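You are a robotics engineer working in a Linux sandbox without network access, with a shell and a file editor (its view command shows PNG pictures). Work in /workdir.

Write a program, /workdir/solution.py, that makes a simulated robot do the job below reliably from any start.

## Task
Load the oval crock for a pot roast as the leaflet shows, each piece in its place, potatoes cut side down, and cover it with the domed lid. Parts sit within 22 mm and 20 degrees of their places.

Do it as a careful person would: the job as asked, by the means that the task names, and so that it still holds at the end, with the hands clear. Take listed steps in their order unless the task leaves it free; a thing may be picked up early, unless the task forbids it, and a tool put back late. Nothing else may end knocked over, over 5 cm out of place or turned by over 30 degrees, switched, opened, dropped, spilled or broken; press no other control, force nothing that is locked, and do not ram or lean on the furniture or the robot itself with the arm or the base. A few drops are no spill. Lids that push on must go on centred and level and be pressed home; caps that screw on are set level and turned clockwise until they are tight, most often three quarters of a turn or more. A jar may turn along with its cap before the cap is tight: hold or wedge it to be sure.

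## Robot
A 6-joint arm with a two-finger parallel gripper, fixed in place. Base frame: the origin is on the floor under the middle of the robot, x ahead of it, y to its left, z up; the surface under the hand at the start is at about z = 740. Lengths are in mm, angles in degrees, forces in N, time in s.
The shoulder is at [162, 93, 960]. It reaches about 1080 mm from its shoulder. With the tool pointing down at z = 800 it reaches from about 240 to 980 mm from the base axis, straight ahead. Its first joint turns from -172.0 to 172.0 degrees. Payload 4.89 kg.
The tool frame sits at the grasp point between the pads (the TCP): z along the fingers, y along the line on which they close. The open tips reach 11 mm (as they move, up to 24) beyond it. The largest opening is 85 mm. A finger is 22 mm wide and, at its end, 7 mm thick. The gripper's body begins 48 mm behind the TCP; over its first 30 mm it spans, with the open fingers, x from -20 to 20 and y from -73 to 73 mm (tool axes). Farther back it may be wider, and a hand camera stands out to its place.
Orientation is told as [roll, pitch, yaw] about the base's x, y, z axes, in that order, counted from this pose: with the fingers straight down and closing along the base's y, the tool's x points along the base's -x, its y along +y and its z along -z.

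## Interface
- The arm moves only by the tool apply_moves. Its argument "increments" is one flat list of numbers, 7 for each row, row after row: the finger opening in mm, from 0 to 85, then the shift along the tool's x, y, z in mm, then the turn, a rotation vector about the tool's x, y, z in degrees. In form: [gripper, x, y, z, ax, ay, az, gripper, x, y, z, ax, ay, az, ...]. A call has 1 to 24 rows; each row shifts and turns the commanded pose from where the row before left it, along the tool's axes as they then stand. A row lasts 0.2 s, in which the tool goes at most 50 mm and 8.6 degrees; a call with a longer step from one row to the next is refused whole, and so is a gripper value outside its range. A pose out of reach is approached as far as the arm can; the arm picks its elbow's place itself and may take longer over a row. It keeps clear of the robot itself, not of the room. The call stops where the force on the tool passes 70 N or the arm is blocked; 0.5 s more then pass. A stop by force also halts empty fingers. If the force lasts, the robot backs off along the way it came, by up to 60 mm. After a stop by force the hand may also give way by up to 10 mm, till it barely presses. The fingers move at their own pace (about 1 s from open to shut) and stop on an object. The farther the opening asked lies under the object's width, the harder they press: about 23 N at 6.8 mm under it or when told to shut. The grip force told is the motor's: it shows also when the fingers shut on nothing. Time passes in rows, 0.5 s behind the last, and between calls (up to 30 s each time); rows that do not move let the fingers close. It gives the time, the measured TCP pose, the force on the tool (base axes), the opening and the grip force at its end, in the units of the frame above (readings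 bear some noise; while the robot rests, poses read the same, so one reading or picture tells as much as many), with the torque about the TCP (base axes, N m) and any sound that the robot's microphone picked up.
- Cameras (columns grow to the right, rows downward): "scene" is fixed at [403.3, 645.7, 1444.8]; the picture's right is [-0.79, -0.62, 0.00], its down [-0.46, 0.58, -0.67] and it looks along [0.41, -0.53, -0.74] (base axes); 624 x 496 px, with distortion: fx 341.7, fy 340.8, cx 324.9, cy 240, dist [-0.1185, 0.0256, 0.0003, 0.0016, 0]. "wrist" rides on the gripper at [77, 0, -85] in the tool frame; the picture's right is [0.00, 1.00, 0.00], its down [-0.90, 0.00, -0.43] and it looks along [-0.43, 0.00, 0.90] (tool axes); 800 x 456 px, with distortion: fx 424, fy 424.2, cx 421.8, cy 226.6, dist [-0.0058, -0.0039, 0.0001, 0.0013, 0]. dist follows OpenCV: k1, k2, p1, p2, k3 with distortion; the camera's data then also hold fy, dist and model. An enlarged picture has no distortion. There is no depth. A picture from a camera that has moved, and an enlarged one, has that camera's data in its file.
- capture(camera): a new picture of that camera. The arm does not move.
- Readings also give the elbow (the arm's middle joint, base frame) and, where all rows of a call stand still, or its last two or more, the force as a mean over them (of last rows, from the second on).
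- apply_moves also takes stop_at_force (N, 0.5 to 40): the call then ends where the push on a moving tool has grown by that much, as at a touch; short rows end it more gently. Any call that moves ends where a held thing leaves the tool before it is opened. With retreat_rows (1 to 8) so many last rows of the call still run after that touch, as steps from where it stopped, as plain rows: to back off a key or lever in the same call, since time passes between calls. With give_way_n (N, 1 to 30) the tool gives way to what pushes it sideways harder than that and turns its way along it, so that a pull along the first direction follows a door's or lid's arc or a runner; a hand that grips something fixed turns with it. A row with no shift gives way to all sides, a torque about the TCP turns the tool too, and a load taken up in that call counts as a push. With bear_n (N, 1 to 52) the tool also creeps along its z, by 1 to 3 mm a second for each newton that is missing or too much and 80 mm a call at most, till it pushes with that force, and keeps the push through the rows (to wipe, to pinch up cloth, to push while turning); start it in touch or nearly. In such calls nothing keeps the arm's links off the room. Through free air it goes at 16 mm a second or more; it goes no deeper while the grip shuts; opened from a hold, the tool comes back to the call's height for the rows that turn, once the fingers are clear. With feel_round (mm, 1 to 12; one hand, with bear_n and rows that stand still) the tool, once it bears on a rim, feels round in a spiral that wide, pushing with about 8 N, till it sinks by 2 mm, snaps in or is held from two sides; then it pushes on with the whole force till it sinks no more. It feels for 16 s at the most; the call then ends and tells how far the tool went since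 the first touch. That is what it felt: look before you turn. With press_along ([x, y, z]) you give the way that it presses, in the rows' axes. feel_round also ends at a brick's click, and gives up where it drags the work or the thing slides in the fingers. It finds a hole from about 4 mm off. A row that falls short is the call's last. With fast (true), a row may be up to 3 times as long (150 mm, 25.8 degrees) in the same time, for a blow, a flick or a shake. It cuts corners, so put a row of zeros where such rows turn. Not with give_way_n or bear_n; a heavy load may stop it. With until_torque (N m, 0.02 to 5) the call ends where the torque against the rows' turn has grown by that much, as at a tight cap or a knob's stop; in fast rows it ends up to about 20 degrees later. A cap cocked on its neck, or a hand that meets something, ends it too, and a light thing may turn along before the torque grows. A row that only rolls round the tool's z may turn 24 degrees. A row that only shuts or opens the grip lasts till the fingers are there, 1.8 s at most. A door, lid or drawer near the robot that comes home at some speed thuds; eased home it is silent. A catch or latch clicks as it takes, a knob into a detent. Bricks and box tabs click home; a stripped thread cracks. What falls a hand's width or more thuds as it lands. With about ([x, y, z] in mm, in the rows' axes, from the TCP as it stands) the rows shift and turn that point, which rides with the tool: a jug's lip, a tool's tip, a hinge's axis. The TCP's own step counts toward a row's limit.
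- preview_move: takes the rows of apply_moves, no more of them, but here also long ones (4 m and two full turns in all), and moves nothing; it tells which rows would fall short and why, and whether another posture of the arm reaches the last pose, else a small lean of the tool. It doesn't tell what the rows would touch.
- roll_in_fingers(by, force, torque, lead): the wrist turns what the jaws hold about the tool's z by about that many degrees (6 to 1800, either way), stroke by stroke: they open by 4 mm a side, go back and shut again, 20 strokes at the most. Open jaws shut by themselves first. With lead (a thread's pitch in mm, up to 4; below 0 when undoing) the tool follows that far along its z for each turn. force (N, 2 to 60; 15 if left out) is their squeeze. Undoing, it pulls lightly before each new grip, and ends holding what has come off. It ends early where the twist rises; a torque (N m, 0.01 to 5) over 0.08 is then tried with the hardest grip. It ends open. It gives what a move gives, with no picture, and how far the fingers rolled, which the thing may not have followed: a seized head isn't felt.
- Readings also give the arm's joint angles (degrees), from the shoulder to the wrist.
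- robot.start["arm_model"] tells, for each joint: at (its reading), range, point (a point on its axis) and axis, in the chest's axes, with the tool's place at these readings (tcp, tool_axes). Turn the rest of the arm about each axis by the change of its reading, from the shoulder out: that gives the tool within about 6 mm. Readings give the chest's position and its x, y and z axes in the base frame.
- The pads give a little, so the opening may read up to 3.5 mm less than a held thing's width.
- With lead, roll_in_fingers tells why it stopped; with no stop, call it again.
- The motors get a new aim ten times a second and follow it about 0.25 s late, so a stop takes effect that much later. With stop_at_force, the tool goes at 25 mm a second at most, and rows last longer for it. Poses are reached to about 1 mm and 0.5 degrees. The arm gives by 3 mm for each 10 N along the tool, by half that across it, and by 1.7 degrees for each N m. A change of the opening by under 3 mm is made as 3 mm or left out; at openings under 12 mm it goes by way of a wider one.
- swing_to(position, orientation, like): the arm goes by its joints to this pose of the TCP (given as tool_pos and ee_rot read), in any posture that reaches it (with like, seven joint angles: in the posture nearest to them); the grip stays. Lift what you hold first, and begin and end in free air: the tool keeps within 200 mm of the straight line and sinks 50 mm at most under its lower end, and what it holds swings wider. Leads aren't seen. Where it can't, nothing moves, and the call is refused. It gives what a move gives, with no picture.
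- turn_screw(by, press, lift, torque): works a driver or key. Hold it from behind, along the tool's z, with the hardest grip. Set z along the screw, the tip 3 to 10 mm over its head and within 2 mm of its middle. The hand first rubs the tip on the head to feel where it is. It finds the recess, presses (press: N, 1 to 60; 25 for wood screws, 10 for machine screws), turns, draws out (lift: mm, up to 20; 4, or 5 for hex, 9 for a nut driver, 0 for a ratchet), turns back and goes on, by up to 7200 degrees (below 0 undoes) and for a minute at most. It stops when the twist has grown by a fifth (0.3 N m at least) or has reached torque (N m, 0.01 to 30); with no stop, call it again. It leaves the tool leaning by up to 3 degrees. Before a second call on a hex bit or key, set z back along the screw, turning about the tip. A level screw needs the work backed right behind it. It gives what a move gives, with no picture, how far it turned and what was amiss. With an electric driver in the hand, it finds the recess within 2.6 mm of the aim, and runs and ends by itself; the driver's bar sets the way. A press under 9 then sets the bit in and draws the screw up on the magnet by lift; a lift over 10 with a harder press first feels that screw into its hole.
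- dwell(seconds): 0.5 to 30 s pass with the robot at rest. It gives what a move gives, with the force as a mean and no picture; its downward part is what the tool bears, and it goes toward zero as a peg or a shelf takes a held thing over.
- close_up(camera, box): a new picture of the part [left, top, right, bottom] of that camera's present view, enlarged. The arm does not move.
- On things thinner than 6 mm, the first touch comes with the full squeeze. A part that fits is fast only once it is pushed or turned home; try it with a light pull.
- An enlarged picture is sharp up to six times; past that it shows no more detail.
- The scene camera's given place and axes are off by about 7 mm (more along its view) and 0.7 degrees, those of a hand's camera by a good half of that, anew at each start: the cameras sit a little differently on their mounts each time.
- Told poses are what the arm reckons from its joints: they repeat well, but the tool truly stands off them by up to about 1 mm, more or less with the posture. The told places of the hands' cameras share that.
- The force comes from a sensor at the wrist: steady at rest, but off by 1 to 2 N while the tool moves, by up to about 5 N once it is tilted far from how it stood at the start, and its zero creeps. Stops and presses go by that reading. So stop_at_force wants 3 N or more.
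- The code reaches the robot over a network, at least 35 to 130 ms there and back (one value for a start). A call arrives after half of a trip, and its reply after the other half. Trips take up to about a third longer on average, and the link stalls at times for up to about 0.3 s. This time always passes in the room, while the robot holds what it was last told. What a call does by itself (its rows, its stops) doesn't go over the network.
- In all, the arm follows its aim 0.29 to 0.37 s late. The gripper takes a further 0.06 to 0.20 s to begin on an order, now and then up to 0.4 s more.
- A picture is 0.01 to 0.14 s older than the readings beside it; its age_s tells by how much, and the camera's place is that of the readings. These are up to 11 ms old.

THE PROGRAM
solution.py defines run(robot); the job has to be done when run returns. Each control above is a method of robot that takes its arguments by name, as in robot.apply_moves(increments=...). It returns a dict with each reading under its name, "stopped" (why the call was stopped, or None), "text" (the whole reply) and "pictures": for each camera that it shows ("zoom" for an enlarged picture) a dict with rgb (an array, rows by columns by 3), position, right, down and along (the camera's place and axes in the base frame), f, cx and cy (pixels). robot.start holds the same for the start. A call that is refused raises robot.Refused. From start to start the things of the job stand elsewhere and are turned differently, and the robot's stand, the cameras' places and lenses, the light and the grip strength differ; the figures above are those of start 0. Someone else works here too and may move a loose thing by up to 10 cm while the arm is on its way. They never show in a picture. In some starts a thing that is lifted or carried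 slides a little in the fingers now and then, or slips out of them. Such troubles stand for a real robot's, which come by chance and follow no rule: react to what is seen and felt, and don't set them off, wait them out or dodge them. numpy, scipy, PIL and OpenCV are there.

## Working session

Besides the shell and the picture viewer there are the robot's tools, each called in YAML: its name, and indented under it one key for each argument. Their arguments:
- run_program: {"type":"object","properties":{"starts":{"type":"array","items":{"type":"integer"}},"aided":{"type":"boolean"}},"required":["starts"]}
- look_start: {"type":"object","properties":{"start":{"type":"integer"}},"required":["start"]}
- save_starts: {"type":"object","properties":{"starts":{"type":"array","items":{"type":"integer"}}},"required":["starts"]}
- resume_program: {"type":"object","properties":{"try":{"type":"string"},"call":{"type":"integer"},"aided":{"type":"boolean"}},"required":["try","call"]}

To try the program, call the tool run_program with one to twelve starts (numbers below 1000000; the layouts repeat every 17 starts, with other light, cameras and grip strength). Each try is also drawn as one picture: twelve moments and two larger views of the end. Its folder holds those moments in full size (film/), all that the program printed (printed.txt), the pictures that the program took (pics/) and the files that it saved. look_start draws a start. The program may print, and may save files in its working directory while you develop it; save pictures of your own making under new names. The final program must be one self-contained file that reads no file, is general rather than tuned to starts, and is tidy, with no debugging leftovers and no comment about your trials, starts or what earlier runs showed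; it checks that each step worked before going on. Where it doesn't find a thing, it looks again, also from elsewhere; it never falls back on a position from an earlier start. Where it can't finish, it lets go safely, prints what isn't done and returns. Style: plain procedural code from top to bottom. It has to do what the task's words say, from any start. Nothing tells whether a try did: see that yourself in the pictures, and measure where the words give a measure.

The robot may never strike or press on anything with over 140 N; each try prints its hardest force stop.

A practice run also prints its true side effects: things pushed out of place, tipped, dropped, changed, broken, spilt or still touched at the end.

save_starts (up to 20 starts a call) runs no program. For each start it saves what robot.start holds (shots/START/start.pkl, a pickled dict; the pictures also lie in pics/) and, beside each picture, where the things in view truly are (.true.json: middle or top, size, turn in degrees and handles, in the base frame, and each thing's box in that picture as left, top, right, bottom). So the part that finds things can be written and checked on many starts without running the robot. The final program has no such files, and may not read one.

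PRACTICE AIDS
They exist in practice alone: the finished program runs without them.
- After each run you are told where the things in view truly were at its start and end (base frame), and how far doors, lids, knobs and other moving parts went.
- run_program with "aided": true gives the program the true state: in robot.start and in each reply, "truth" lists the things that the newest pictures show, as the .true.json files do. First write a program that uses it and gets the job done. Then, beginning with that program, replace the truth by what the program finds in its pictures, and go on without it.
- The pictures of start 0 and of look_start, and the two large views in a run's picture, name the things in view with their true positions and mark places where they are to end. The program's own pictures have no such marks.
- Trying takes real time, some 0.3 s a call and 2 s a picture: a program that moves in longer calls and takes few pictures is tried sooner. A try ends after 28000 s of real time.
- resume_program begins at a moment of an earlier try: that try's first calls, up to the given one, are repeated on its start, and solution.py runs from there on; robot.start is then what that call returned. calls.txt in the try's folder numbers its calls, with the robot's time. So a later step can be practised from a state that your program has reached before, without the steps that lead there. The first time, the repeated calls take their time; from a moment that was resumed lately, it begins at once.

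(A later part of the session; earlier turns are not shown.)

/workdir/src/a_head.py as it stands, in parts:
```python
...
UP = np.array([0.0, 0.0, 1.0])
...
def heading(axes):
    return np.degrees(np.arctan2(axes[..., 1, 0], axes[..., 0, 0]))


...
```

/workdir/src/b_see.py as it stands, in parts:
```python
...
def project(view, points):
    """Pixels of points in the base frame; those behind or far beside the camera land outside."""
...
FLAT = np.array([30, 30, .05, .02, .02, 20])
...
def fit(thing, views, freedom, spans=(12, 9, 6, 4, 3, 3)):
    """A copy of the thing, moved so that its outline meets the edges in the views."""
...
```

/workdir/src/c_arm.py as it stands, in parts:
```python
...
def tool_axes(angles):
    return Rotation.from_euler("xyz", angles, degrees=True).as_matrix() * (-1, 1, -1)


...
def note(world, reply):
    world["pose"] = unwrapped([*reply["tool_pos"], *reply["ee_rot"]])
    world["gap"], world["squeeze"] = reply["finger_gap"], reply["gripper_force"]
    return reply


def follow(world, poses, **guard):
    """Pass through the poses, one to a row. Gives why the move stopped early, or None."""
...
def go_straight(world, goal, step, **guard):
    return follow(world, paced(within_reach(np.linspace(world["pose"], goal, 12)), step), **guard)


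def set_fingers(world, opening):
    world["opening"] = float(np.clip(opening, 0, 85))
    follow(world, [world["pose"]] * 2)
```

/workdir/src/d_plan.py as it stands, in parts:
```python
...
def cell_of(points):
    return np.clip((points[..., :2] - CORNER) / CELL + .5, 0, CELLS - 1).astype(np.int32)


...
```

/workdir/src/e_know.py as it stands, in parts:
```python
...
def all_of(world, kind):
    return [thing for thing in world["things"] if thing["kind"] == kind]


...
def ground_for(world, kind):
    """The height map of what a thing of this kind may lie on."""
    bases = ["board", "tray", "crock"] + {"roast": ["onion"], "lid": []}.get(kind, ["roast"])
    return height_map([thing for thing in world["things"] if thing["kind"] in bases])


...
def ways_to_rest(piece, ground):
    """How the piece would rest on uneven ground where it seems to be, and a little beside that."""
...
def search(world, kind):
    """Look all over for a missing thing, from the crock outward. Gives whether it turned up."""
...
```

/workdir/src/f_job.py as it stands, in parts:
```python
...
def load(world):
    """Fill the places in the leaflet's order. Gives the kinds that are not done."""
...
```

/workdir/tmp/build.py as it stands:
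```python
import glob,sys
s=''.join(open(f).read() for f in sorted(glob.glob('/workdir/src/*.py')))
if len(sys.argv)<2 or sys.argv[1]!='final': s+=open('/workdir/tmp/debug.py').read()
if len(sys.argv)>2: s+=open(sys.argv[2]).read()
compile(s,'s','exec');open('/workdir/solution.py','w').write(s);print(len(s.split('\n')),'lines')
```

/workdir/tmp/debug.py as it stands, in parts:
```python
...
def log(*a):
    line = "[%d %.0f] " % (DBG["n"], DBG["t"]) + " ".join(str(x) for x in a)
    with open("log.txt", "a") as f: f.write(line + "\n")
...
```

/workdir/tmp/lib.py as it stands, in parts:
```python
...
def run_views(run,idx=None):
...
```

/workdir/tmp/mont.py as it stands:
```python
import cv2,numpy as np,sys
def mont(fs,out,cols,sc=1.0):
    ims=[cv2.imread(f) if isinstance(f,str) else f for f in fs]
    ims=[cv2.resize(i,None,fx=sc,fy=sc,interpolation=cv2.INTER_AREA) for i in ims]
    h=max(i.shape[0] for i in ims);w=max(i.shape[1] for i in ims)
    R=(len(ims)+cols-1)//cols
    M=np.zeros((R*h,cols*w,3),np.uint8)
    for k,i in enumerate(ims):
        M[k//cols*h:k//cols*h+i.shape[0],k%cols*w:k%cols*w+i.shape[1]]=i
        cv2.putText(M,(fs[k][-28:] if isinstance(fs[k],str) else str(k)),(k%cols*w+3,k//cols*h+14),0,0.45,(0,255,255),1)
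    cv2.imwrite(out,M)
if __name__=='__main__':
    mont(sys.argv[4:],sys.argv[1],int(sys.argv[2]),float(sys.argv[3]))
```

View /workdir/tmp/a.png

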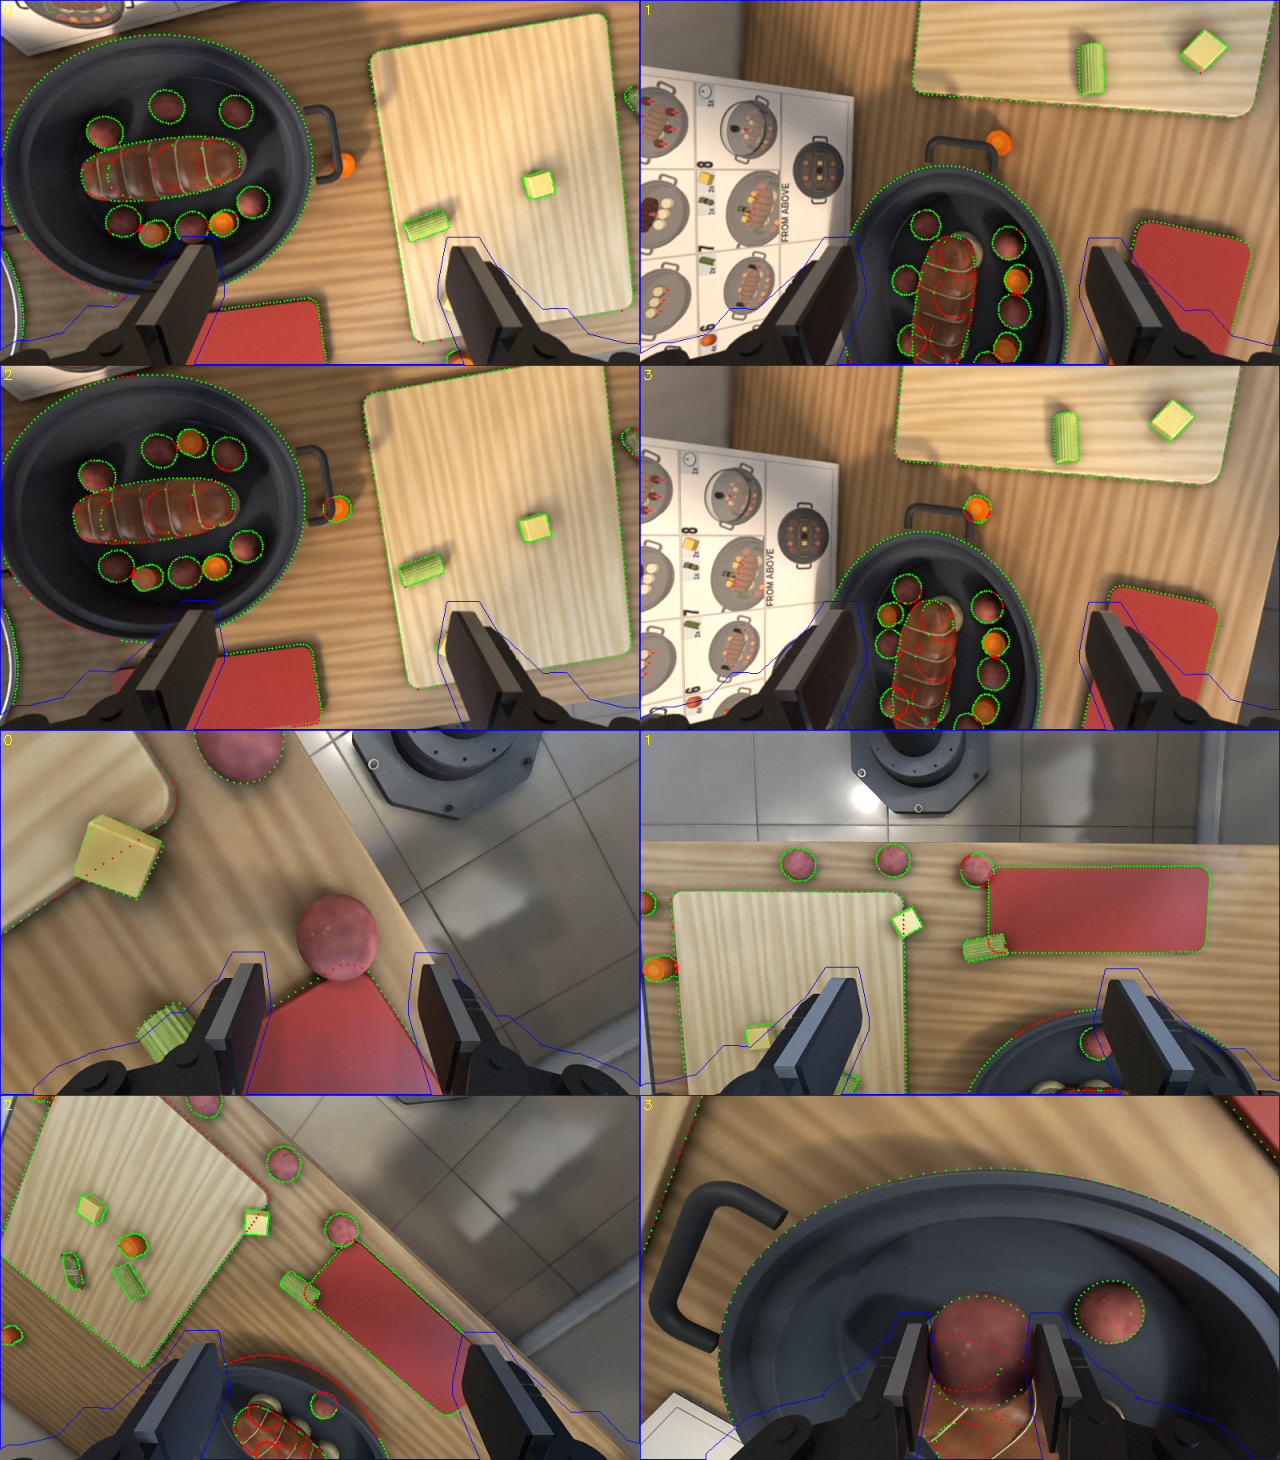

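```bash
cd /workdir; cat > tmp/t14.py <<'E'
exec(open('/workdir/tmp/lib.py').read())
V=run_views('019_start6',[35,37,38]);s=V[35]['shot']
w={'things':[dict(t) for t in s['things']]}
p=min(all_of(w,'potato'),key=lambda t:np.linalg.norm(t['centre']-[430,189,757]));tr=all_of(w,'tray')[0]
print(p['centre'],p['axes'][:,2]*10,tr['centre'],heading(tr['axes']))
g=ground_for(w,'potato');c=cell_of(p['centre'])
print((g[c[0]-12:c[0]+13:2,c[1]-12:c[1]+15:2]-740).astype(int))
for way in ways_to_rest(dict(p,axes=np.eye(3)),g):
    f=fit(way,[V[37],V[38]],FLAT,(9,6,4,3,3));print(way['centre'],way['axes'][:,2]*10,f['centre'],'%.2f'%f['quality'])
E
python3 tmp/t14.py
```

```text
[431.2 193.8 757.3] [1.6 2.7 9.5] [479.8 347.6 745. ] 90.7387603108011
[[0 0 0 0 0 0 0 0 0 0 0 0 0 0]
 [0 0 0 0 0 0 0 0 0 0 0 0 0 0]
 [0 0 0 0 0 0 0 0 0 0 0 0 0 0]
 [0 0 0 0 0 0 0 0 0 0 0 0 0 0]
 [0 0 0 0 0 0 0 0 0 0 0 0 0 0]
 [0 0 0 0 0 0 0 0 0 0 0 0 9 9]
 [0 0 0 0 0 0 0 0 0 0 0 9 9 9]
 [0 0 0 0 0 0 0 0 0 0 9 9 9 9]
 [0 0 0 0 0 0 0 0 0 0 9 9 9 9]
 [0 0 0 0 0 0 0 0 0 0 9 9 9 9]
 [0 0 0 0 0 0 0 0 0 0 9 9 9 9]
 [0 0 0 0 0 0 0 0 0 0 9 9 9 9]
 [0 0 0 0 0 0 0 0 0 0 9 9 9 9]]
[431.2 193.8 757.3] [-0.8 -3.   9.5] [428.9 188.9 757.3] 0.98
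[430.2 191.5 755.5] [1.  1.8 9.8] [430.8 193.3 755.5] 0.97
[432.2 196.1 758. ] [-0.8 -3.   9.5] [428.9 188.9 758. ] 0.99
[429.2 189.2 752.6] [ 0.5 -0.1 10. ] [430.7 191.5 752.6] 0.95
[433.1 198.4 758.6] [-0.9 -3.5  9.3] [428.6 188.5 758.6] 0.97
[428.  186.4 751.5] [ 0.  0. 10.] [430.3 191.6 751.5] 0.94
[434.3 201.1 759.6] [-1.1 -3.9  9.1] [428.7 188.4 759.6] 0.98
```

```bash
cd /workdir
cat > tmp/x.py <<'E'

def run(robot):
    np.set_printoptions(precision=1,suppress=True)
    world = {"robot": robot, "opening": 44.0, "held": None}
    note(world, robot.start)
    p0=world['pose'].copy();tip=p0[:3]-15*UP
    w=28.4
    for pitch,dz in ((10,0),(-10,0),(5,0),(0,4),(0,0)):
        set_fingers(world,40)
        p=p0.copy();p[4]=pitch;p[:3]=tip-15*tool_axes(p[3:])[:,2]+(dz+11*abs(np.sin(np.radians(pitch))))*UP
        go_straight(world,p,5);out=[]
        for rep in range(3):
            for o in w-.8*np.arange(8):
                world['opening']=o;s=follow(world,[world['pose']]*2)
                if not s and world['squeeze']>1.5: s=follow(world,[world['pose']]*15)
                if world['squeeze']>.5 or s: out.append('%.1f>%.1f(%.1f)%s'%(o,world['gap'],world['squeeze'],'!'*bool(s)))
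                f=world['squeeze'];set_fingers(world,o+5)
                if s or f>4: break
            w=o+1.6
        print(pitch,dz,' '.join(out))
E
python3 tmp/build.py final tmp/x.py
```

```text
1267 lines
```

resume_program:
  try: "014_start2"
  call: 297

```text
start 2: the program ran to its end; ended at 923 s after 156 calls; force stops 0; side effects: pr onion broken; pr butter broken; picture: runs/020_start2/film.png
truly, at the start (base frame, mm): oval crock middle [837.0, 284.0, 776.0], turned -89.0 degrees; tied roast middle [584.0, 313.0, 779.0], turned -87.0 degrees; domed lid middle [759.0, 722.0, 783.0], turned -93.0 degrees; onion slice middle [909.0, -8.0, 758.0], turned -100.0 degrees; onion slice middle [954.0, -195.0, 757.0], turned 95.0 degrees; onion slice middle [786.0, 5.0, 758.0], turned -162.0 degrees; potato half middle [517.0, 178.0, 758.0], turned -154.0 degrees; potato half middle [593.0, -252.0, 761.0], turned -120.0 degrees; potato half middle [576.0, 87.0, 751.0], turned -22.0 degrees; potato half middle [617.0, -123.0, 761.0], turned 175.0 degrees; potato half middle [526.0, -86.0, 751.0], turned 162.0 degrees; potato half middle [676.0, -68.0, 761.0], turned -89.0 degrees; carrot slice middle [603.0, -3.0, 760.0], turned -128.0 degrees; carrot slice middle [814.0, -284.0, 750.0], turned 110.0 degrees; carrot slice middle [1068.0, -9.0, 750.0], turned -6.0 degrees; carrot slice middle [750.0, -64.0, 760.0], turned -91.0 degrees
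truly, at the end (base frame, mm): oval crock middle [837.0, 284.0, 776.0], turned -89.0 degrees; tied roast middle [836.0, 283.0, 791.0], turned -92.0 degrees; domed lid middle [759.0, 722.0, 783.0], turned -93.0 degrees; onion slice middle [838.0, 346.0, 754.0], turned -34.0 degrees; onion slice middle [837.0, 284.0, 754.0], turned 121.0 degrees; onion slice middle [837.0, 223.0, 754.0], turned -128.0 degrees; potato half middle [757.0, 283.0, 757.0], turned -65.0 degrees; potato half middle [778.0, 198.0, 757.0], turned 55.0 degrees; potato half middle [895.0, 373.0, 757.0], turned -121.0 degrees; potato half middle [776.0, 369.0, 757.0], turned 153.0 degrees; potato half middle [916.0, 284.0, 757.0], turned -65.0 degrees; carrot slice middle [758.0, 238.0, 756.0], turned -131.0 degrees; carrot slice middle [914.0, 331.0, 756.0], turned -13.0 degrees; carrot slice middle [758.0, 330.0, 756.0], turned -121.0 degrees; celery piece middle [838.0, 169.0, 754.0], turned 91.0 degrees; celery piece middle [835.0, 399.0, 754.0], turned -89.0 degrees
10 0 27.6>27.6(0.6) 26.8>27.1(2.3) 26.0>27.1(3.2) 25.2>26.8(6.5) 26.8>27.6(1.0) 26.0>26.8(6.7) 27.6>27.6(0.9) 26.8>27.1(2.2) 26.0>27.1(3.4) 25.2>26.8(5.8)
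-10 0 26.8>27.6(1.1) 26.0>26.8(6.4) 27.6>27.6(1.0) 26.8>27.1(2.5) 26.0>27.1(3.6) 25.2>26.8(6.3) 26.8>26.8(0.1)!
5 0 23.6>24.0(0.7) 22.8>31.6(0.0)! 21.2>21.6(1.8) 20.4>21.1(3.2) 19.6>20.8(7.4) 21.2>21.6(1.0) 20.4>24.4(0.9)!
0 4 19.6>19.9(2.2) 18.8>19.6(3.0) 18.0>19.6(7.1) 19.6>20.4(0.8) 18.8>19.6(1.6)! 19.6>19.9(0.9) 18.8>19.6(2.6) 18.0>20.4(1.0)!
0 0 18.0>18.4(1.2) 17.2>18.0(1.9) 16.4>17.2(1.7)! 17.2>17.2(1.0) 16.4>16.8(2.9) 15.6>16.8(3.4) 14.8>16.3(6.8) 16.4>16.8(2.4) 15.6>16.8(3.2) 14.8>16.3(6.6)
```

```bash
cd /workdir
cat > solution.py <<'E'
import numpy as np,pickle
def run(robot):
    rng=np.random.default_rng(0);D=[]
    def f(g):
        r=robot.apply_moves(increments=[g,0,0,0,0,0,0]*3);D.append((g,r['finger_gap'],r['gripper_force']))
    for i in range(50):
        f(float(rng.uniform(31.5,35)));f(float(rng.uniform(25,28.4)))
    for lo in np.arange(28.8,25,-.2):
        f(33.);f(float(lo))
    for lo in np.arange(28.8,25,-.4):
        f(44.);f(float(lo))
    pickle.dump(D,open('d.pkl','wb'))
E
```

```text
(no output)
```

resume_program:
  try: "014_start2"
  call: 295

```text
start 2: the program ran to its end; ended at 894 s after 160 calls; force stops 0; side effects: pr onion broken; picture: runs/021_start2/film.png
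truly, at the start (base frame, mm): oval crock middle [837.0, 284.0, 776.0], turned -89.0 degrees; tied roast middle [584.0, 313.0, 779.0], turned -87.0 degrees; domed lid middle [759.0, 722.0, 783.0], turned -93.0 degrees; onion slice middle [909.0, -8.0, 758.0], turned -100.0 degrees; onion slice middle [954.0, -195.0, 757.0], turned 95.0 degrees; onion slice middle [786.0, 5.0, 758.0], turned -162.0 degrees; potato half middle [517.0, 178.0, 758.0], turned -154.0 degrees; potato half middle [593.0, -252.0, 761.0], turned -120.0 degrees; potato half middle [576.0, 87.0, 751.0], turned -22.0 degrees; potato half middle [617.0, -123.0, 761.0], turned 175.0 degrees; potato half middle [526.0, -86.0, 751.0], turned 162.0 degrees; potato half middle [676.0, -68.0, 761.0], turned -89.0 degrees; carrot slice middle [603.0, -3.0, 760.0], turned -128.0 degrees; carrot slice middle [814.0, -284.0, 750.0], turned 110.0 degrees; carrot slice middle [1068.0, -9.0, 750.0], turned -6.0 degrees; carrot slice middle [750.0, -64.0, 760.0], turned -91.0 degrees
truly, at the end (base frame, mm): oval crock middle [837.0, 284.0, 776.0], turned -89.0 degrees; tied roast middle [836.0, 283.0, 791.0], turned -92.0 degrees; domed lid middle [759.0, 722.0, 783.0], turned -93.0 degrees; onion slice middle [838.0, 346.0, 754.0], turned -34.0 degrees; onion slice middle [837.0, 284.0, 754.0], turned 121.0 degrees; onion slice middle [837.0, 223.0, 754.0], turned -128.0 degrees; potato half middle [757.0, 283.0, 757.0], turned -65.0 degrees; potato half middle [778.0, 198.0, 757.0], turned 55.0 degrees; potato half middle [895.0, 373.0, 757.0], turned -121.0 degrees; potato half middle [776.0, 369.0, 757.0], turned 153.0 degrees; potato half middle [916.0, 284.0, 757.0], turned -65.0 degrees; carrot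 slice middle [758.0, 238.0, 756.0], turned -131.0 degrees; carrot slice middle [914.0, 331.0, 756.0], turned -13.0 degrees; carrot slice middle [758.0, 330.0, 756.0], turned -121.0 degrees; celery piece middle [838.0, 169.0, 754.0], turned 91.0 degrees; celery piece middle [835.0, 399.0, 754.0], turned -89.0 degrees
```

```bash
cd /workdir; python3 - <<'E'
import pickle,numpy as np
D=np.array(pickle.load(open('runs/021_start2/d.pkl','rb')))
lo=D[1:100:2];o=np.argsort(lo[:,0])
print(' '.join('%.2f>%.1f'%tuple(x[:2]) for x in lo[o]))
print(' '.join('%.1f>%.1f'%tuple(x[:2]) for x in D[101:138:2]))
print(' '.join('%.1f>%.1f'%tuple(x[:2]) for x in D[139::2]))
print('F',D[:,2].mean(),np.percentile(D[:,2],[50,90,99,100]))
E
```

```text
25.01>25.2 25.06>25.2 25.11>25.2 25.18>25.2 25.20>25.2 25.36>25.2 25.42>25.2 25.51>25.2 25.60>25.2 25.67>25.2 25.81>26.4 25.92>26.4 26.05>26.4 26.09>26.4 26.15>26.4 26.22>26.4 26.30>26.4 26.32>26.4 26.44>26.4 26.45>26.4 26.56>26.4 26.69>26.4 26.84>27.1 26.97>27.1 27.12>27.1 27.20>27.1 27.21>27.1 27.28>27.1 27.45>27.1 27.48>27.1 27.48>27.1 27.50>27.1 27.67>27.1 27.71>27.1 27.80>28.3 27.83>28.3 27.94>28.3 28.02>28.3 28.03>28.3 28.10>28.3 28.15>28.3 28.17>28.3 28.18>28.3 28.20>28.3 28.25>28.3 28.25>28.3 28.29>28.3 28.31>28.3 28.33>28.3 28.38>28.3
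28.8>29.2 28.6>28.3 28.4>28.3 28.2>28.3 28.0>28.3 27.8>28.3 27.6>27.1 27.4>27.1 27.2>27.1 27.0>27.1 26.8>27.1 26.6>26.4 26.4>26.4 26.2>26.4 26.0>26.4 25.8>26.4 25.6>25.2 25.4>25.2 25.2>25.2
25.0>25.2 28.8>29.2 28.4>28.3 28.0>28.3 27.6>27.1 27.2>27.1 26.8>27.1 26.4>26.4 26.0>26.4 25.6>25.2 25.2>25.2
F 0.06312500000000001 [0.1 0.1 0.2 0.3]
```

```bash
cd /workdir
cat > tmp/x.py <<'E'

def run(robot):
    np.set_printoptions(precision=1,suppress=True)
    world = {"robot": robot, "opening": 44.0, "held": None}
    note(world, robot.start)
    p0=world['pose'].copy();tip=p0[:3]-19*UP
    V={'base':(0,0,0,0),'p25':(0,25,0,3),'r7':(7,0,0,2.5),'high':(0,0,0,7),'off':(0,0,9,0)}
    R={k:'' for k in V};W=[]
    def at(v,yaw):
        r,pt,dx,dz=v;p=p0.copy();p[3:]=r,pt,p0[5]+yaw;A=tool_axes(p[3:]);p[:3]=tip-19*A[:,2]+dz*UP+dx*A[:,0];go_straight(world,p,8)
    def close(o):
        world['opening']=float(o);s=follow(world,[world['pose']]*4);f=world['squeeze'];return bool(s),f
    def width(w):
        for o in np.arange(w+1,8,-1.):
            s,f=close(o);set_fingers(world,o+5)
            if f>.5 and not s: return o
        return 0
    for yaw in (0,-90):
        set_fingers(world,46);at(V['base'],yaw);w=width(28);W.append(w)
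        for rep in range(12):
            for k,v in V.items():
                if w<15: break
                set_fingers(world,w+9);at(v,yaw);set_fingers(world,w+5)
                for i in range(2):
                    s,f=close(w-1);R[k]+='!' if s else str(min(9,int(f+.5)));set_fingers(world,w+5)
                    if s:
                        set_fingers(world,w+9);at(V['base'],yaw);w=width(w);W.append(w);break
    print(R,W)
E
python3 tmp/build.py final tmp/x.py
```

```text
1275 lines
```

resume_program:
  try: "014_start2"
  call: 297

```text
start 2: the program ran to its end; ended at 1737 s after 730 calls; force stops 0; side effects: pr onion broken; pr butter broken; picture: runs/022_start2/film.png
truly, at the start (base frame, mm): oval crock middle [837.0, 284.0, 776.0], turned -89.0 degrees; tied roast middle [584.0, 313.0, 779.0], turned -87.0 degrees; domed lid middle [759.0, 722.0, 783.0], turned -93.0 degrees; onion slice middle [909.0, -8.0, 758.0], turned -100.0 degrees; onion slice middle [954.0, -195.0, 757.0], turned 95.0 degrees; onion slice middle [786.0, 5.0, 758.0], turned -162.0 degrees; potato half middle [517.0, 178.0, 758.0], turned -154.0 degrees; potato half middle [593.0, -252.0, 761.0], turned -120.0 degrees; potato half middle [576.0, 87.0, 751.0], turned -22.0 degrees; potato half middle [617.0, -123.0, 761.0], turned 175.0 degrees; potato half middle [526.0, -86.0, 751.0], turned 162.0 degrees; potato half middle [676.0, -68.0, 761.0], turned -89.0 degrees; carrot slice middle [603.0, -3.0, 760.0], turned -128.0 degrees; carrot slice middle [814.0, -284.0, 750.0], turned 110.0 degrees; carrot slice middle [1068.0, -9.0, 750.0], turned -6.0 degrees; carrot slice middle [750.0, -64.0, 760.0], turned -91.0 degrees
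truly, at the end (base frame, mm): oval crock middle [837.0, 284.0, 776.0], turned -89.0 degrees; tied roast middle [836.0, 283.0, 791.0], turned -92.0 degrees; domed lid middle [759.0, 722.0, 783.0], turned -93.0 degrees; onion slice middle [838.0, 346.0, 754.0], turned -34.0 degrees; onion slice middle [837.0, 284.0, 754.0], turned 121.0 degrees; onion slice middle [837.0, 223.0, 754.0], turned -128.0 degrees; potato half middle [757.0, 283.0, 757.0], turned -65.0 degrees; potato half middle [778.0, 198.0, 757.0], turned 55.0 degrees; potato half middle [895.0, 373.0, 757.0], turned -121.0 degrees; potato half middle [776.0, 369.0, 757.0], turned 153.0 degrees; potato half middle [916.0, 284.0, 757.0], turned -65.0 degrees; carrot slice middle [758.0, 238.0, 756.0], turned -131.0 degrees; carrot slice middle [914.0, 331.0, 756.0], turned -13.0 degrees; carrot slice middle [758.0, 330.0, 756.0], turned -121.0 degrees; celery piece middle [838.0, 169.0, 754.0], turned 91.0 degrees; celery piece middle [835.0, 399.0, 754.0], turned -89.0 degrees
{'base': '454454554432449654444433!2376!31', 'p25': '55455454!9939554465!4!21135!393!', 'r7': '6565646754!3!6554453543!!!!', 'high': '4434!6522!555444464434!5555!', 'off': '4444!45314565445454!!23654531'} [np.float64(27.0), np.float64(22.0), np.float64(18.0), np.float64(18.0), np.float64(17.0), np.float64(16.0), np.float64(15.0), np.float64(15.0), np.float64(15.0), np.float64(15.0), np.float64(15.0), np.float64(27.0), np.float64(24.0), np.float64(21.0), np.float64(20.0), np.float64(18.0), np.float64(17.0), np.float64(16.0), np.float64(16.0), np.float64(15.0), np.float64(15.0), np.float64(14.0)]
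```

```bash
cd /workdir
cat > tmp/slide.py <<'E'
import sys,re,glob
for f in sorted(sum([glob.glob(f'/workdir/runs/{p}*/log.txt') for p in sys.argv[1:]],[])):
    L=open(f).read().split('\n');kind=''
    for i,l in enumerate(L):
        m=re.search(r'MOVE (\w+).* t(\d+) q.*\] \[(.*)\] \[(.*)\]',l)
        if m: kind=m.group(1);mv=m
        m=re.search(r'set_down.*err\[(.*)\] ty(\S+) tt(\d+)',l)
        if m:
            e=[float(x) for x in m.group(1).split()]
            if 4<max(map(abs,e))<60 or int(m.group(3))>17: print(f.split('/')[-2],l.split(']')[0],kind,e,'tt',m.group(3),'t0',mv.group(2))
E
python3 tmp/slide.py 014 019; python3 - <<'E'
import cv2
im=cv2.imread(sorted(__import__('glob').glob('/workdir/runs/019_start3/pics/*wrist.png'))[52]);print(im.shape)
E
```

```text
(456, 800, 3)Traceback (most recent call last):
  File "/workdir/tmp/slide.py", line 10, in <module>
    if 4<max(map(abs,e))<60 or int(m.group(3))>17: print(f.split('/')[-2],l.split(']')[0],kind,e,'tt',m.group(3),'t0',mv.group(2))
                                                                                                                      ^^
NameError: name 'mv' is not defined. Did you mean: 'm'?
```

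```bash
cd /workdir; sed -i "s/        m=re.search(r'MOVE (.*/        m=re.search(r'MOVE ([a-z]+).* t(\\\\d+) q',l)/" tmp/slide.py; python3 tmp/slide.py 014 019
```

```text
014_start4 [135 298 potato [0.7, 1.2, -5.4] tt 0 t0 0
019_start6 [142 308 potato [2.4, 3.1, 2.2] tt 34 t0 18
019_start6 [178 379 potato [2.7, -1.7, 2.8] tt 32 t0 15
019_start6 [201 427 potato [0.9, -2.2, 2.6] tt 24 t0 9
019_start6 [224 475 potato [1.9, -1.5, 2.6] tt 25 t0 12
```

```bash
cd /workdir; cat > tmp/t15.py <<'E'
exec(open('/workdir/tmp/lib.py').read())
V=run_views('019_start3',[51,52,58,60]);tiles=[]
for i,v in V.items():
    c=[t for t in v['shot']['things'] if t['kind']=='crock'][0]
    im=np.clip(v['rgb'][:,:,::-1]*1.5,0,255).astype(np.uint8);im=cv2.resize(im,None,fx=3,fy=3)
    side=np.sign(c['axes'][1,0])*-1
    P=np.array([[u*side,v_,25] for u,v_ in ((165,-44),(207,-44),(207,44),(165,44))])@c['axes'].T+c['centre']
    q=(project(v,P)*3+1).astype(np.int32);cv2.polylines(im,[q],False,(0,255,0),1)
    x,y=q.mean(0).astype(int);im=cv2.copyMakeBorder(im,220,220,220,220,0);tiles.append(im[y+20:y+420,x+20:x+420])
mont(tiles,'/workdir/tmp/a.png',4,1)
E
python3 tmp/t15.py; grep -h "inspected" runs/019_*/log.txt | awk '{for(i=1;i<=NF;i++) if($i ~ /^q[01]/){k=$6; sub(/\[.*/,"",k); print k,$i; break}}' | sort | awk '{a[$1]=a[$1]" "substr($2,2)} END{for(k in a) print k, substr(a[k],1,40)}'
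```

```text
potato  0.95 0.95 0.95 0.95 0.96 0.96 0.96 0.97
roast  0.87 0.88 0.89 0.90 0.90 0.90
lid  1.00 1.00 1.00 1.00 1.00
carrot  0.78 0.93 0.99 0.99 0.99 0.99 0.99 1.00
butter  0.97 0.99 0.99 1.00 1.00 1.00 1.00 1.00
onion  0.59 0.70 0.71 0.73 0.74 0.74 0.74 0.75
celery  0.83 0.92 0.95 0.98 0.98 0.98 0.99 0.99
herbs  0.90 0.91 0.94 0.95 0.95
```

View /workdir/tmp/a.png

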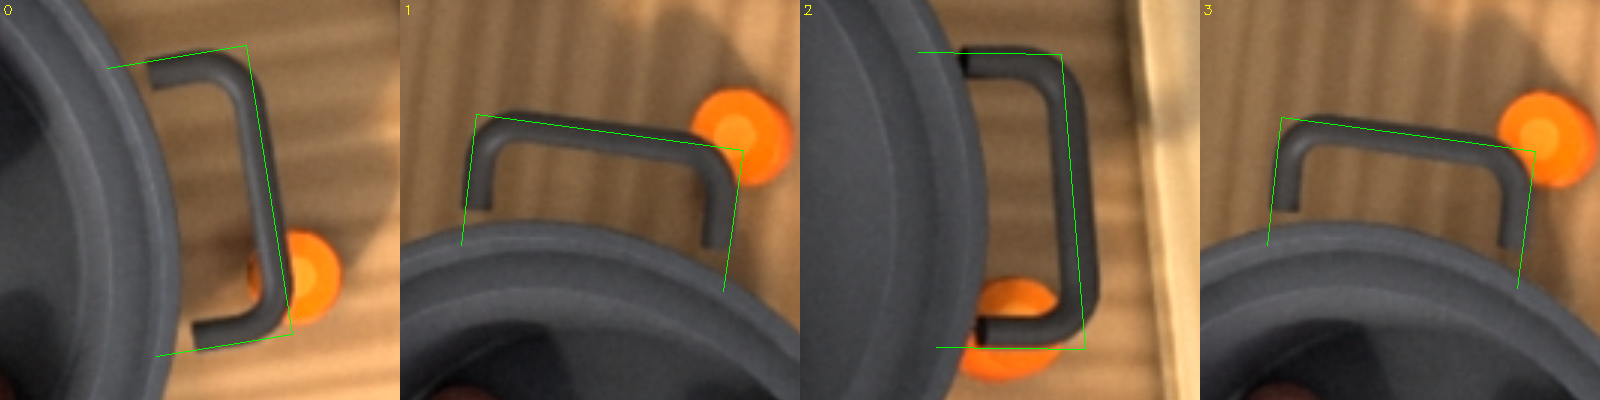

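```bash
cd /workdir; ls; ls src tmp; wc -l src/*; cat src/a_head.py
```

```text
pics
runs
shots
solution.py
src
start0
tmp
src:
a_head.py
b_see.py
c_arm.py
d_plan.py
e_know.py
f_job.py

tmp:
a.png
base0.py
build.py
cam.py
debug.py
e1.py
extra_truth.pkl
fits.pkl
lib.py
mont.py
o1.txt
o2.txt
odd.py
rows.pkl
s1.png
s2.png
show.py
slide.py
sub.py
t1.py
t10.py
t11.py
t12.py
t13.py
t14.py
t15.py
t2.py
t3.py
t4.py
t5.py
t6.py
t7.py
t8.py
t9.py
true_mount.pkl
x.py
  174 src/a_head.py
  250 src/b_see.py
   98 src/c_arm.py
  254 src/d_plan.py
  258 src/e_know.py
  212 src/f_job.py
 1246 total
"""Load the oval crock for a pot roast as its leaflet shows, and cover it.

Things are found with the hand camera, by fitting the outline of each one's known shape to
several pictures. Grips and set-downs are chosen among many tool orientations, by the arm's
reach and by the room that the hand has over a height map of the table.
Lengths are in mm and angles in degrees. A pose is [x, y, z, roll, pitch, yaw].
"""
from functools import lru_cache

import cv2
import numpy as np
from scipy import ndimage
from scipy.spatial import ConvexHull
from scipy.spatial.transform import Rotation

TABLE = 740.0
FLOOR = TABLE + 6                      # the crock's floor
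SEAT = TABLE + 60                      # where the lid rests on it
UP = np.array([0.0, 0.0, 1.0])

# The leaflet's steps: each kind's places as (along, across, turn), from the crock's middle.
STEPS = {
    "onion": [(0, 0, 0), (-61, 0, 0), (61, 0, 0)],
    "roast": [(0, 0, 0)],
    "potato": [(u, side * v, 0) for u, v in ((0, 80), (-88, 61), (88, 61)) for side in (1, -1)],
    "carrot": [(u, v, 0) for u in (-46, 46) for v in (-79.5, 79.5)],
    "celery": [(-115.5, 0, 90), (115.5, 0, 90)],
    "herbs": [(0, 0, 90)],
    "butter": [(-45, 0, 0), (45, 0, 0)],
    "lid": [(0, 0, 0)],
}
ON_ROAST = ("herbs", "butter")
# The turn after which a thing looks the same; round ones are left out.
PERIODS = {"roast": 180, "celery": 180, "herbs": 180, "butter": 90, "lid": 180}


# ---------------------------------------------------------------- geometry

def unit(v):
    return v / np.maximum(np.linalg.norm(v, axis=-1, keepdims=True), 1e-9)


def turn(vector):
    return Rotation.from_rotvec(vector, degrees=True).as_matrix()


def heading(axes):
    return np.degrees(np.arctan2(axes[..., 1, 0], axes[..., 0, 0]))


def angle_of(cosine):
    return np.degrees(np.arccos(np.clip(cosine, -1, 1)))


def wrap(angle, period=360):
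    return (angle + period / 2) % period - period / 2


def lathe(profile, longer=0.0, count=32):
    """Points of a round or oval body, from the (radius, height) pairs of its profile."""
    a = np.linspace(0, 2 * np.pi, count, endpoint=False)
    return np.vstack([np.c_[(r + longer) * np.cos(a), r * np.sin(a), np.full(count, z)] for r, z in profile])


def slab(length, width, heights, corner=0.5):
    """Points of a rectangle with round corners, at each of the heights."""
    a = np.radians(np.arange(7.5, 360, 15))
    x = np.sign(np.cos(a)) * (length / 2 - corner) + corner * np.cos(a)
    y = np.sign(np.sin(a)) * (width / 2 - corner) + corner * np.sin(a)
    return np.vstack([np.c_[x, y, np.full(len(a), z)] for z in heights])


def loaf(stations, width, height, power=1.0):
    """Points of a body along x, from (x, relative size) pairs; a power under 1 makes it squarer."""
    a = np.linspace(0, 2 * np.pi, 24, endpoint=False)
    y, z = (np.sign(c) * np.abs(c) ** power / 2 for c in (np.cos(a), np.sin(a)))
    return np.vstack([np.c_[np.full(len(a), side * x), s * width * y, s * height * z]
                      for x, s in stations for side in (-1, 1)])


DOME = np.radians(np.arange(0, 91, 15))
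ARCH = np.radians(np.arange(0, 181, 20))
SHAPES = {
    "onion": lathe([(27.3, -8), (27.3, 8)]),
    "roast": loaf([(10, 1), (35, .97), (58, .88), (76, .72), (86, .5), (91, .2)], 69, 58, .8),
    "potato": lathe([(20.7, -11.5), *zip(20.7 * np.cos(DOME), 20.7 * np.sin(DOME) - 9.2)]),
    "carrot": lathe([(15.6, -10), (15.6, 7), (12.5, 10)]),
    "celery": np.array([[x, 13.3 * np.cos(a), 16 * np.sin(a) - 8] for x in (-26, 26) for a in ARCH]),
    "herbs": loaf([(19, 1), (28, .6)], 22, 15),
    "butter": slab(28, 28, (-7, 7)),
    "lid": lathe([(138.5, -43.5), (138.5, -36), (105, -16), (60, -1), (20, 4)], 27.5, 64),
    "knob": lathe([(20, -7), (20, 5), (17, 8)]),
    "crock": lathe([(122, -36), (148.3, 26), (148.3, 31.7)], 29.5, 64),
    "board": slab(390, 300, (-5, 5), 15),
    "tray": slab(280, 110, (-5, 5), 15),
    "leaflet": np.array([[x, y + .55 * z, z] for x in (-215, 215) for y in (0, 3) for z in (0, 265)]),
}
# The edges that the camera sees best, where these are not the shape's own outline.
OUTLINES = {
    "lid": lathe([(138.5, -43.5), (138.5, -38)], 27.5, 64),
    "leaflet": np.array([[x, .55 * z, z] for x in (-215, 215) for z in (0, 130)]),
}
# The room that a thing takes, where that is more than its shape.
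SOLIDS = {
    "crock": np.vstack([lathe([(149, -36), (149, 36)], 29, 64), slab(426, 100, (30,))]),
    "lid": np.vstack([SHAPES["lid"], SHAPES["knob"] + (0, 0, 35.5)]),
}
# Mixes of the channels (red, warm, light) in which a thing stands out from what lies round it.
MIXES = {
    "onion": [(-1.5, -1, .3)],
    "roast": [(-.6, 0, 0), (.3, .5, 0)],
    "potato": [(.6, 0, 0), (-.6, 0, 0)],
    "carrot": [(.3, .4, 0)],
    "celery": [(-.6, 0, 0)],
    "herbs": [(-.9, 0, 0)],
    "butter": [(-1.2, 0, 0)],
    "lid": [(0, -1, 0), (0, 0, .3)],
    "knob": [(0, -.5, -.15)],
    "crock": [(0, -.5, -.15)],
    "board": [(-1, -.7, .25)],
    "tray": [(.5, 0, 0)],
    "leaflet": [(0, -.7, .2)],
}


def new_thing(kind, centre, yaw=0.0):
    return {"kind": kind, "centre": np.array(centre, float), "axes": turn(yaw * UP), "views": [], "quality": 0.0}


def points_of(thing, shapes=SHAPES):
    return thing["centre"] + shapes.get(thing["kind"], SHAPES[thing["kind"]]) @ thing["axes"].T


def half_height(kind):
    return -SHAPES[kind][:, 2].min()


# ---------------------------------------------------------------- the hand

CAMERA = np.array([77.0, 0.0, -85.0])  # in the tool's frame


def tip_reach(gap):
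    """How far the fingertips stand beyond the TCP at this opening."""
    return np.sqrt(57.5 ** 2 - (gap / 2 - 5.5) ** 2) - 33.3


def bar(a, b, radius, half_width, spacing):
    """Surface points of a finger link between two (y, z) points of the tool's frame."""
    line = np.linspace(a, b, int(np.linalg.norm(np.subtract(b, a)) / spacing) + 2)
    across = np.linspace(-half_width, half_width, int(2 * half_width / spacing) + 2)
    side = radius * unit(line[-1] - line[0])[::-1] * (1, -1)
    ends = radius * unit(line[-1] - line[0])
    rim = np.vstack([line + side, line - side, line[0] - ends, line[-1] + ends])
    return np.array([[x, y, z] for x in across for y, z in rim])


def finger_parts(gap):
    """The convex parts of both fingers, each as points in the tool's frame; the pads come first."""
    face, tip = gap / 2, tip_reach(gap)
    joint = np.array([face + 7.7, tip - 44.5])
    heel = joint + (18, -6.5)
    swing = np.radians(40) - np.arcsin((face - 5.5) / 57.5)
    knuckle = np.array([30.6 + 32 * np.cos(swing - .19), -83.7 + 32 * np.sin(swing - .19)])
    pad = np.array([[x, face + y, tip - z] for x in (-11, -4, 4, 11) for y in (0, 7) for z in (0, 5, 11, 19, 28, 37)])
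    parts = [pad, bar((face + 6, tip - 14), joint + (6, 4), 4, 8, 8), bar(joint, heel, 6, 13, 9),
             bar((13.2, -77.7), joint, 6, 19.5, 13), bar(heel, knuckle, 6, 14, 13)]
    return [part * (1, side, 1) for part in parts for side in (1, -1)]


BODY = np.vstack([
    slab(30, 60, (-64,), 10), lathe([(38, -100), (38, -140), (45, -185), (60, -240)], count=16),
    [[x, y, z] for x in (-62, -45) for y in (-15, 0, 15) for z in (-80, -120)],
    np.array([[x, y, z] for x in (-17, 0, 17) for y in (-17, 0, 17) for z in (2, -30)]) @ turn([0, -25.5, 0]).T + CAMERA])
```

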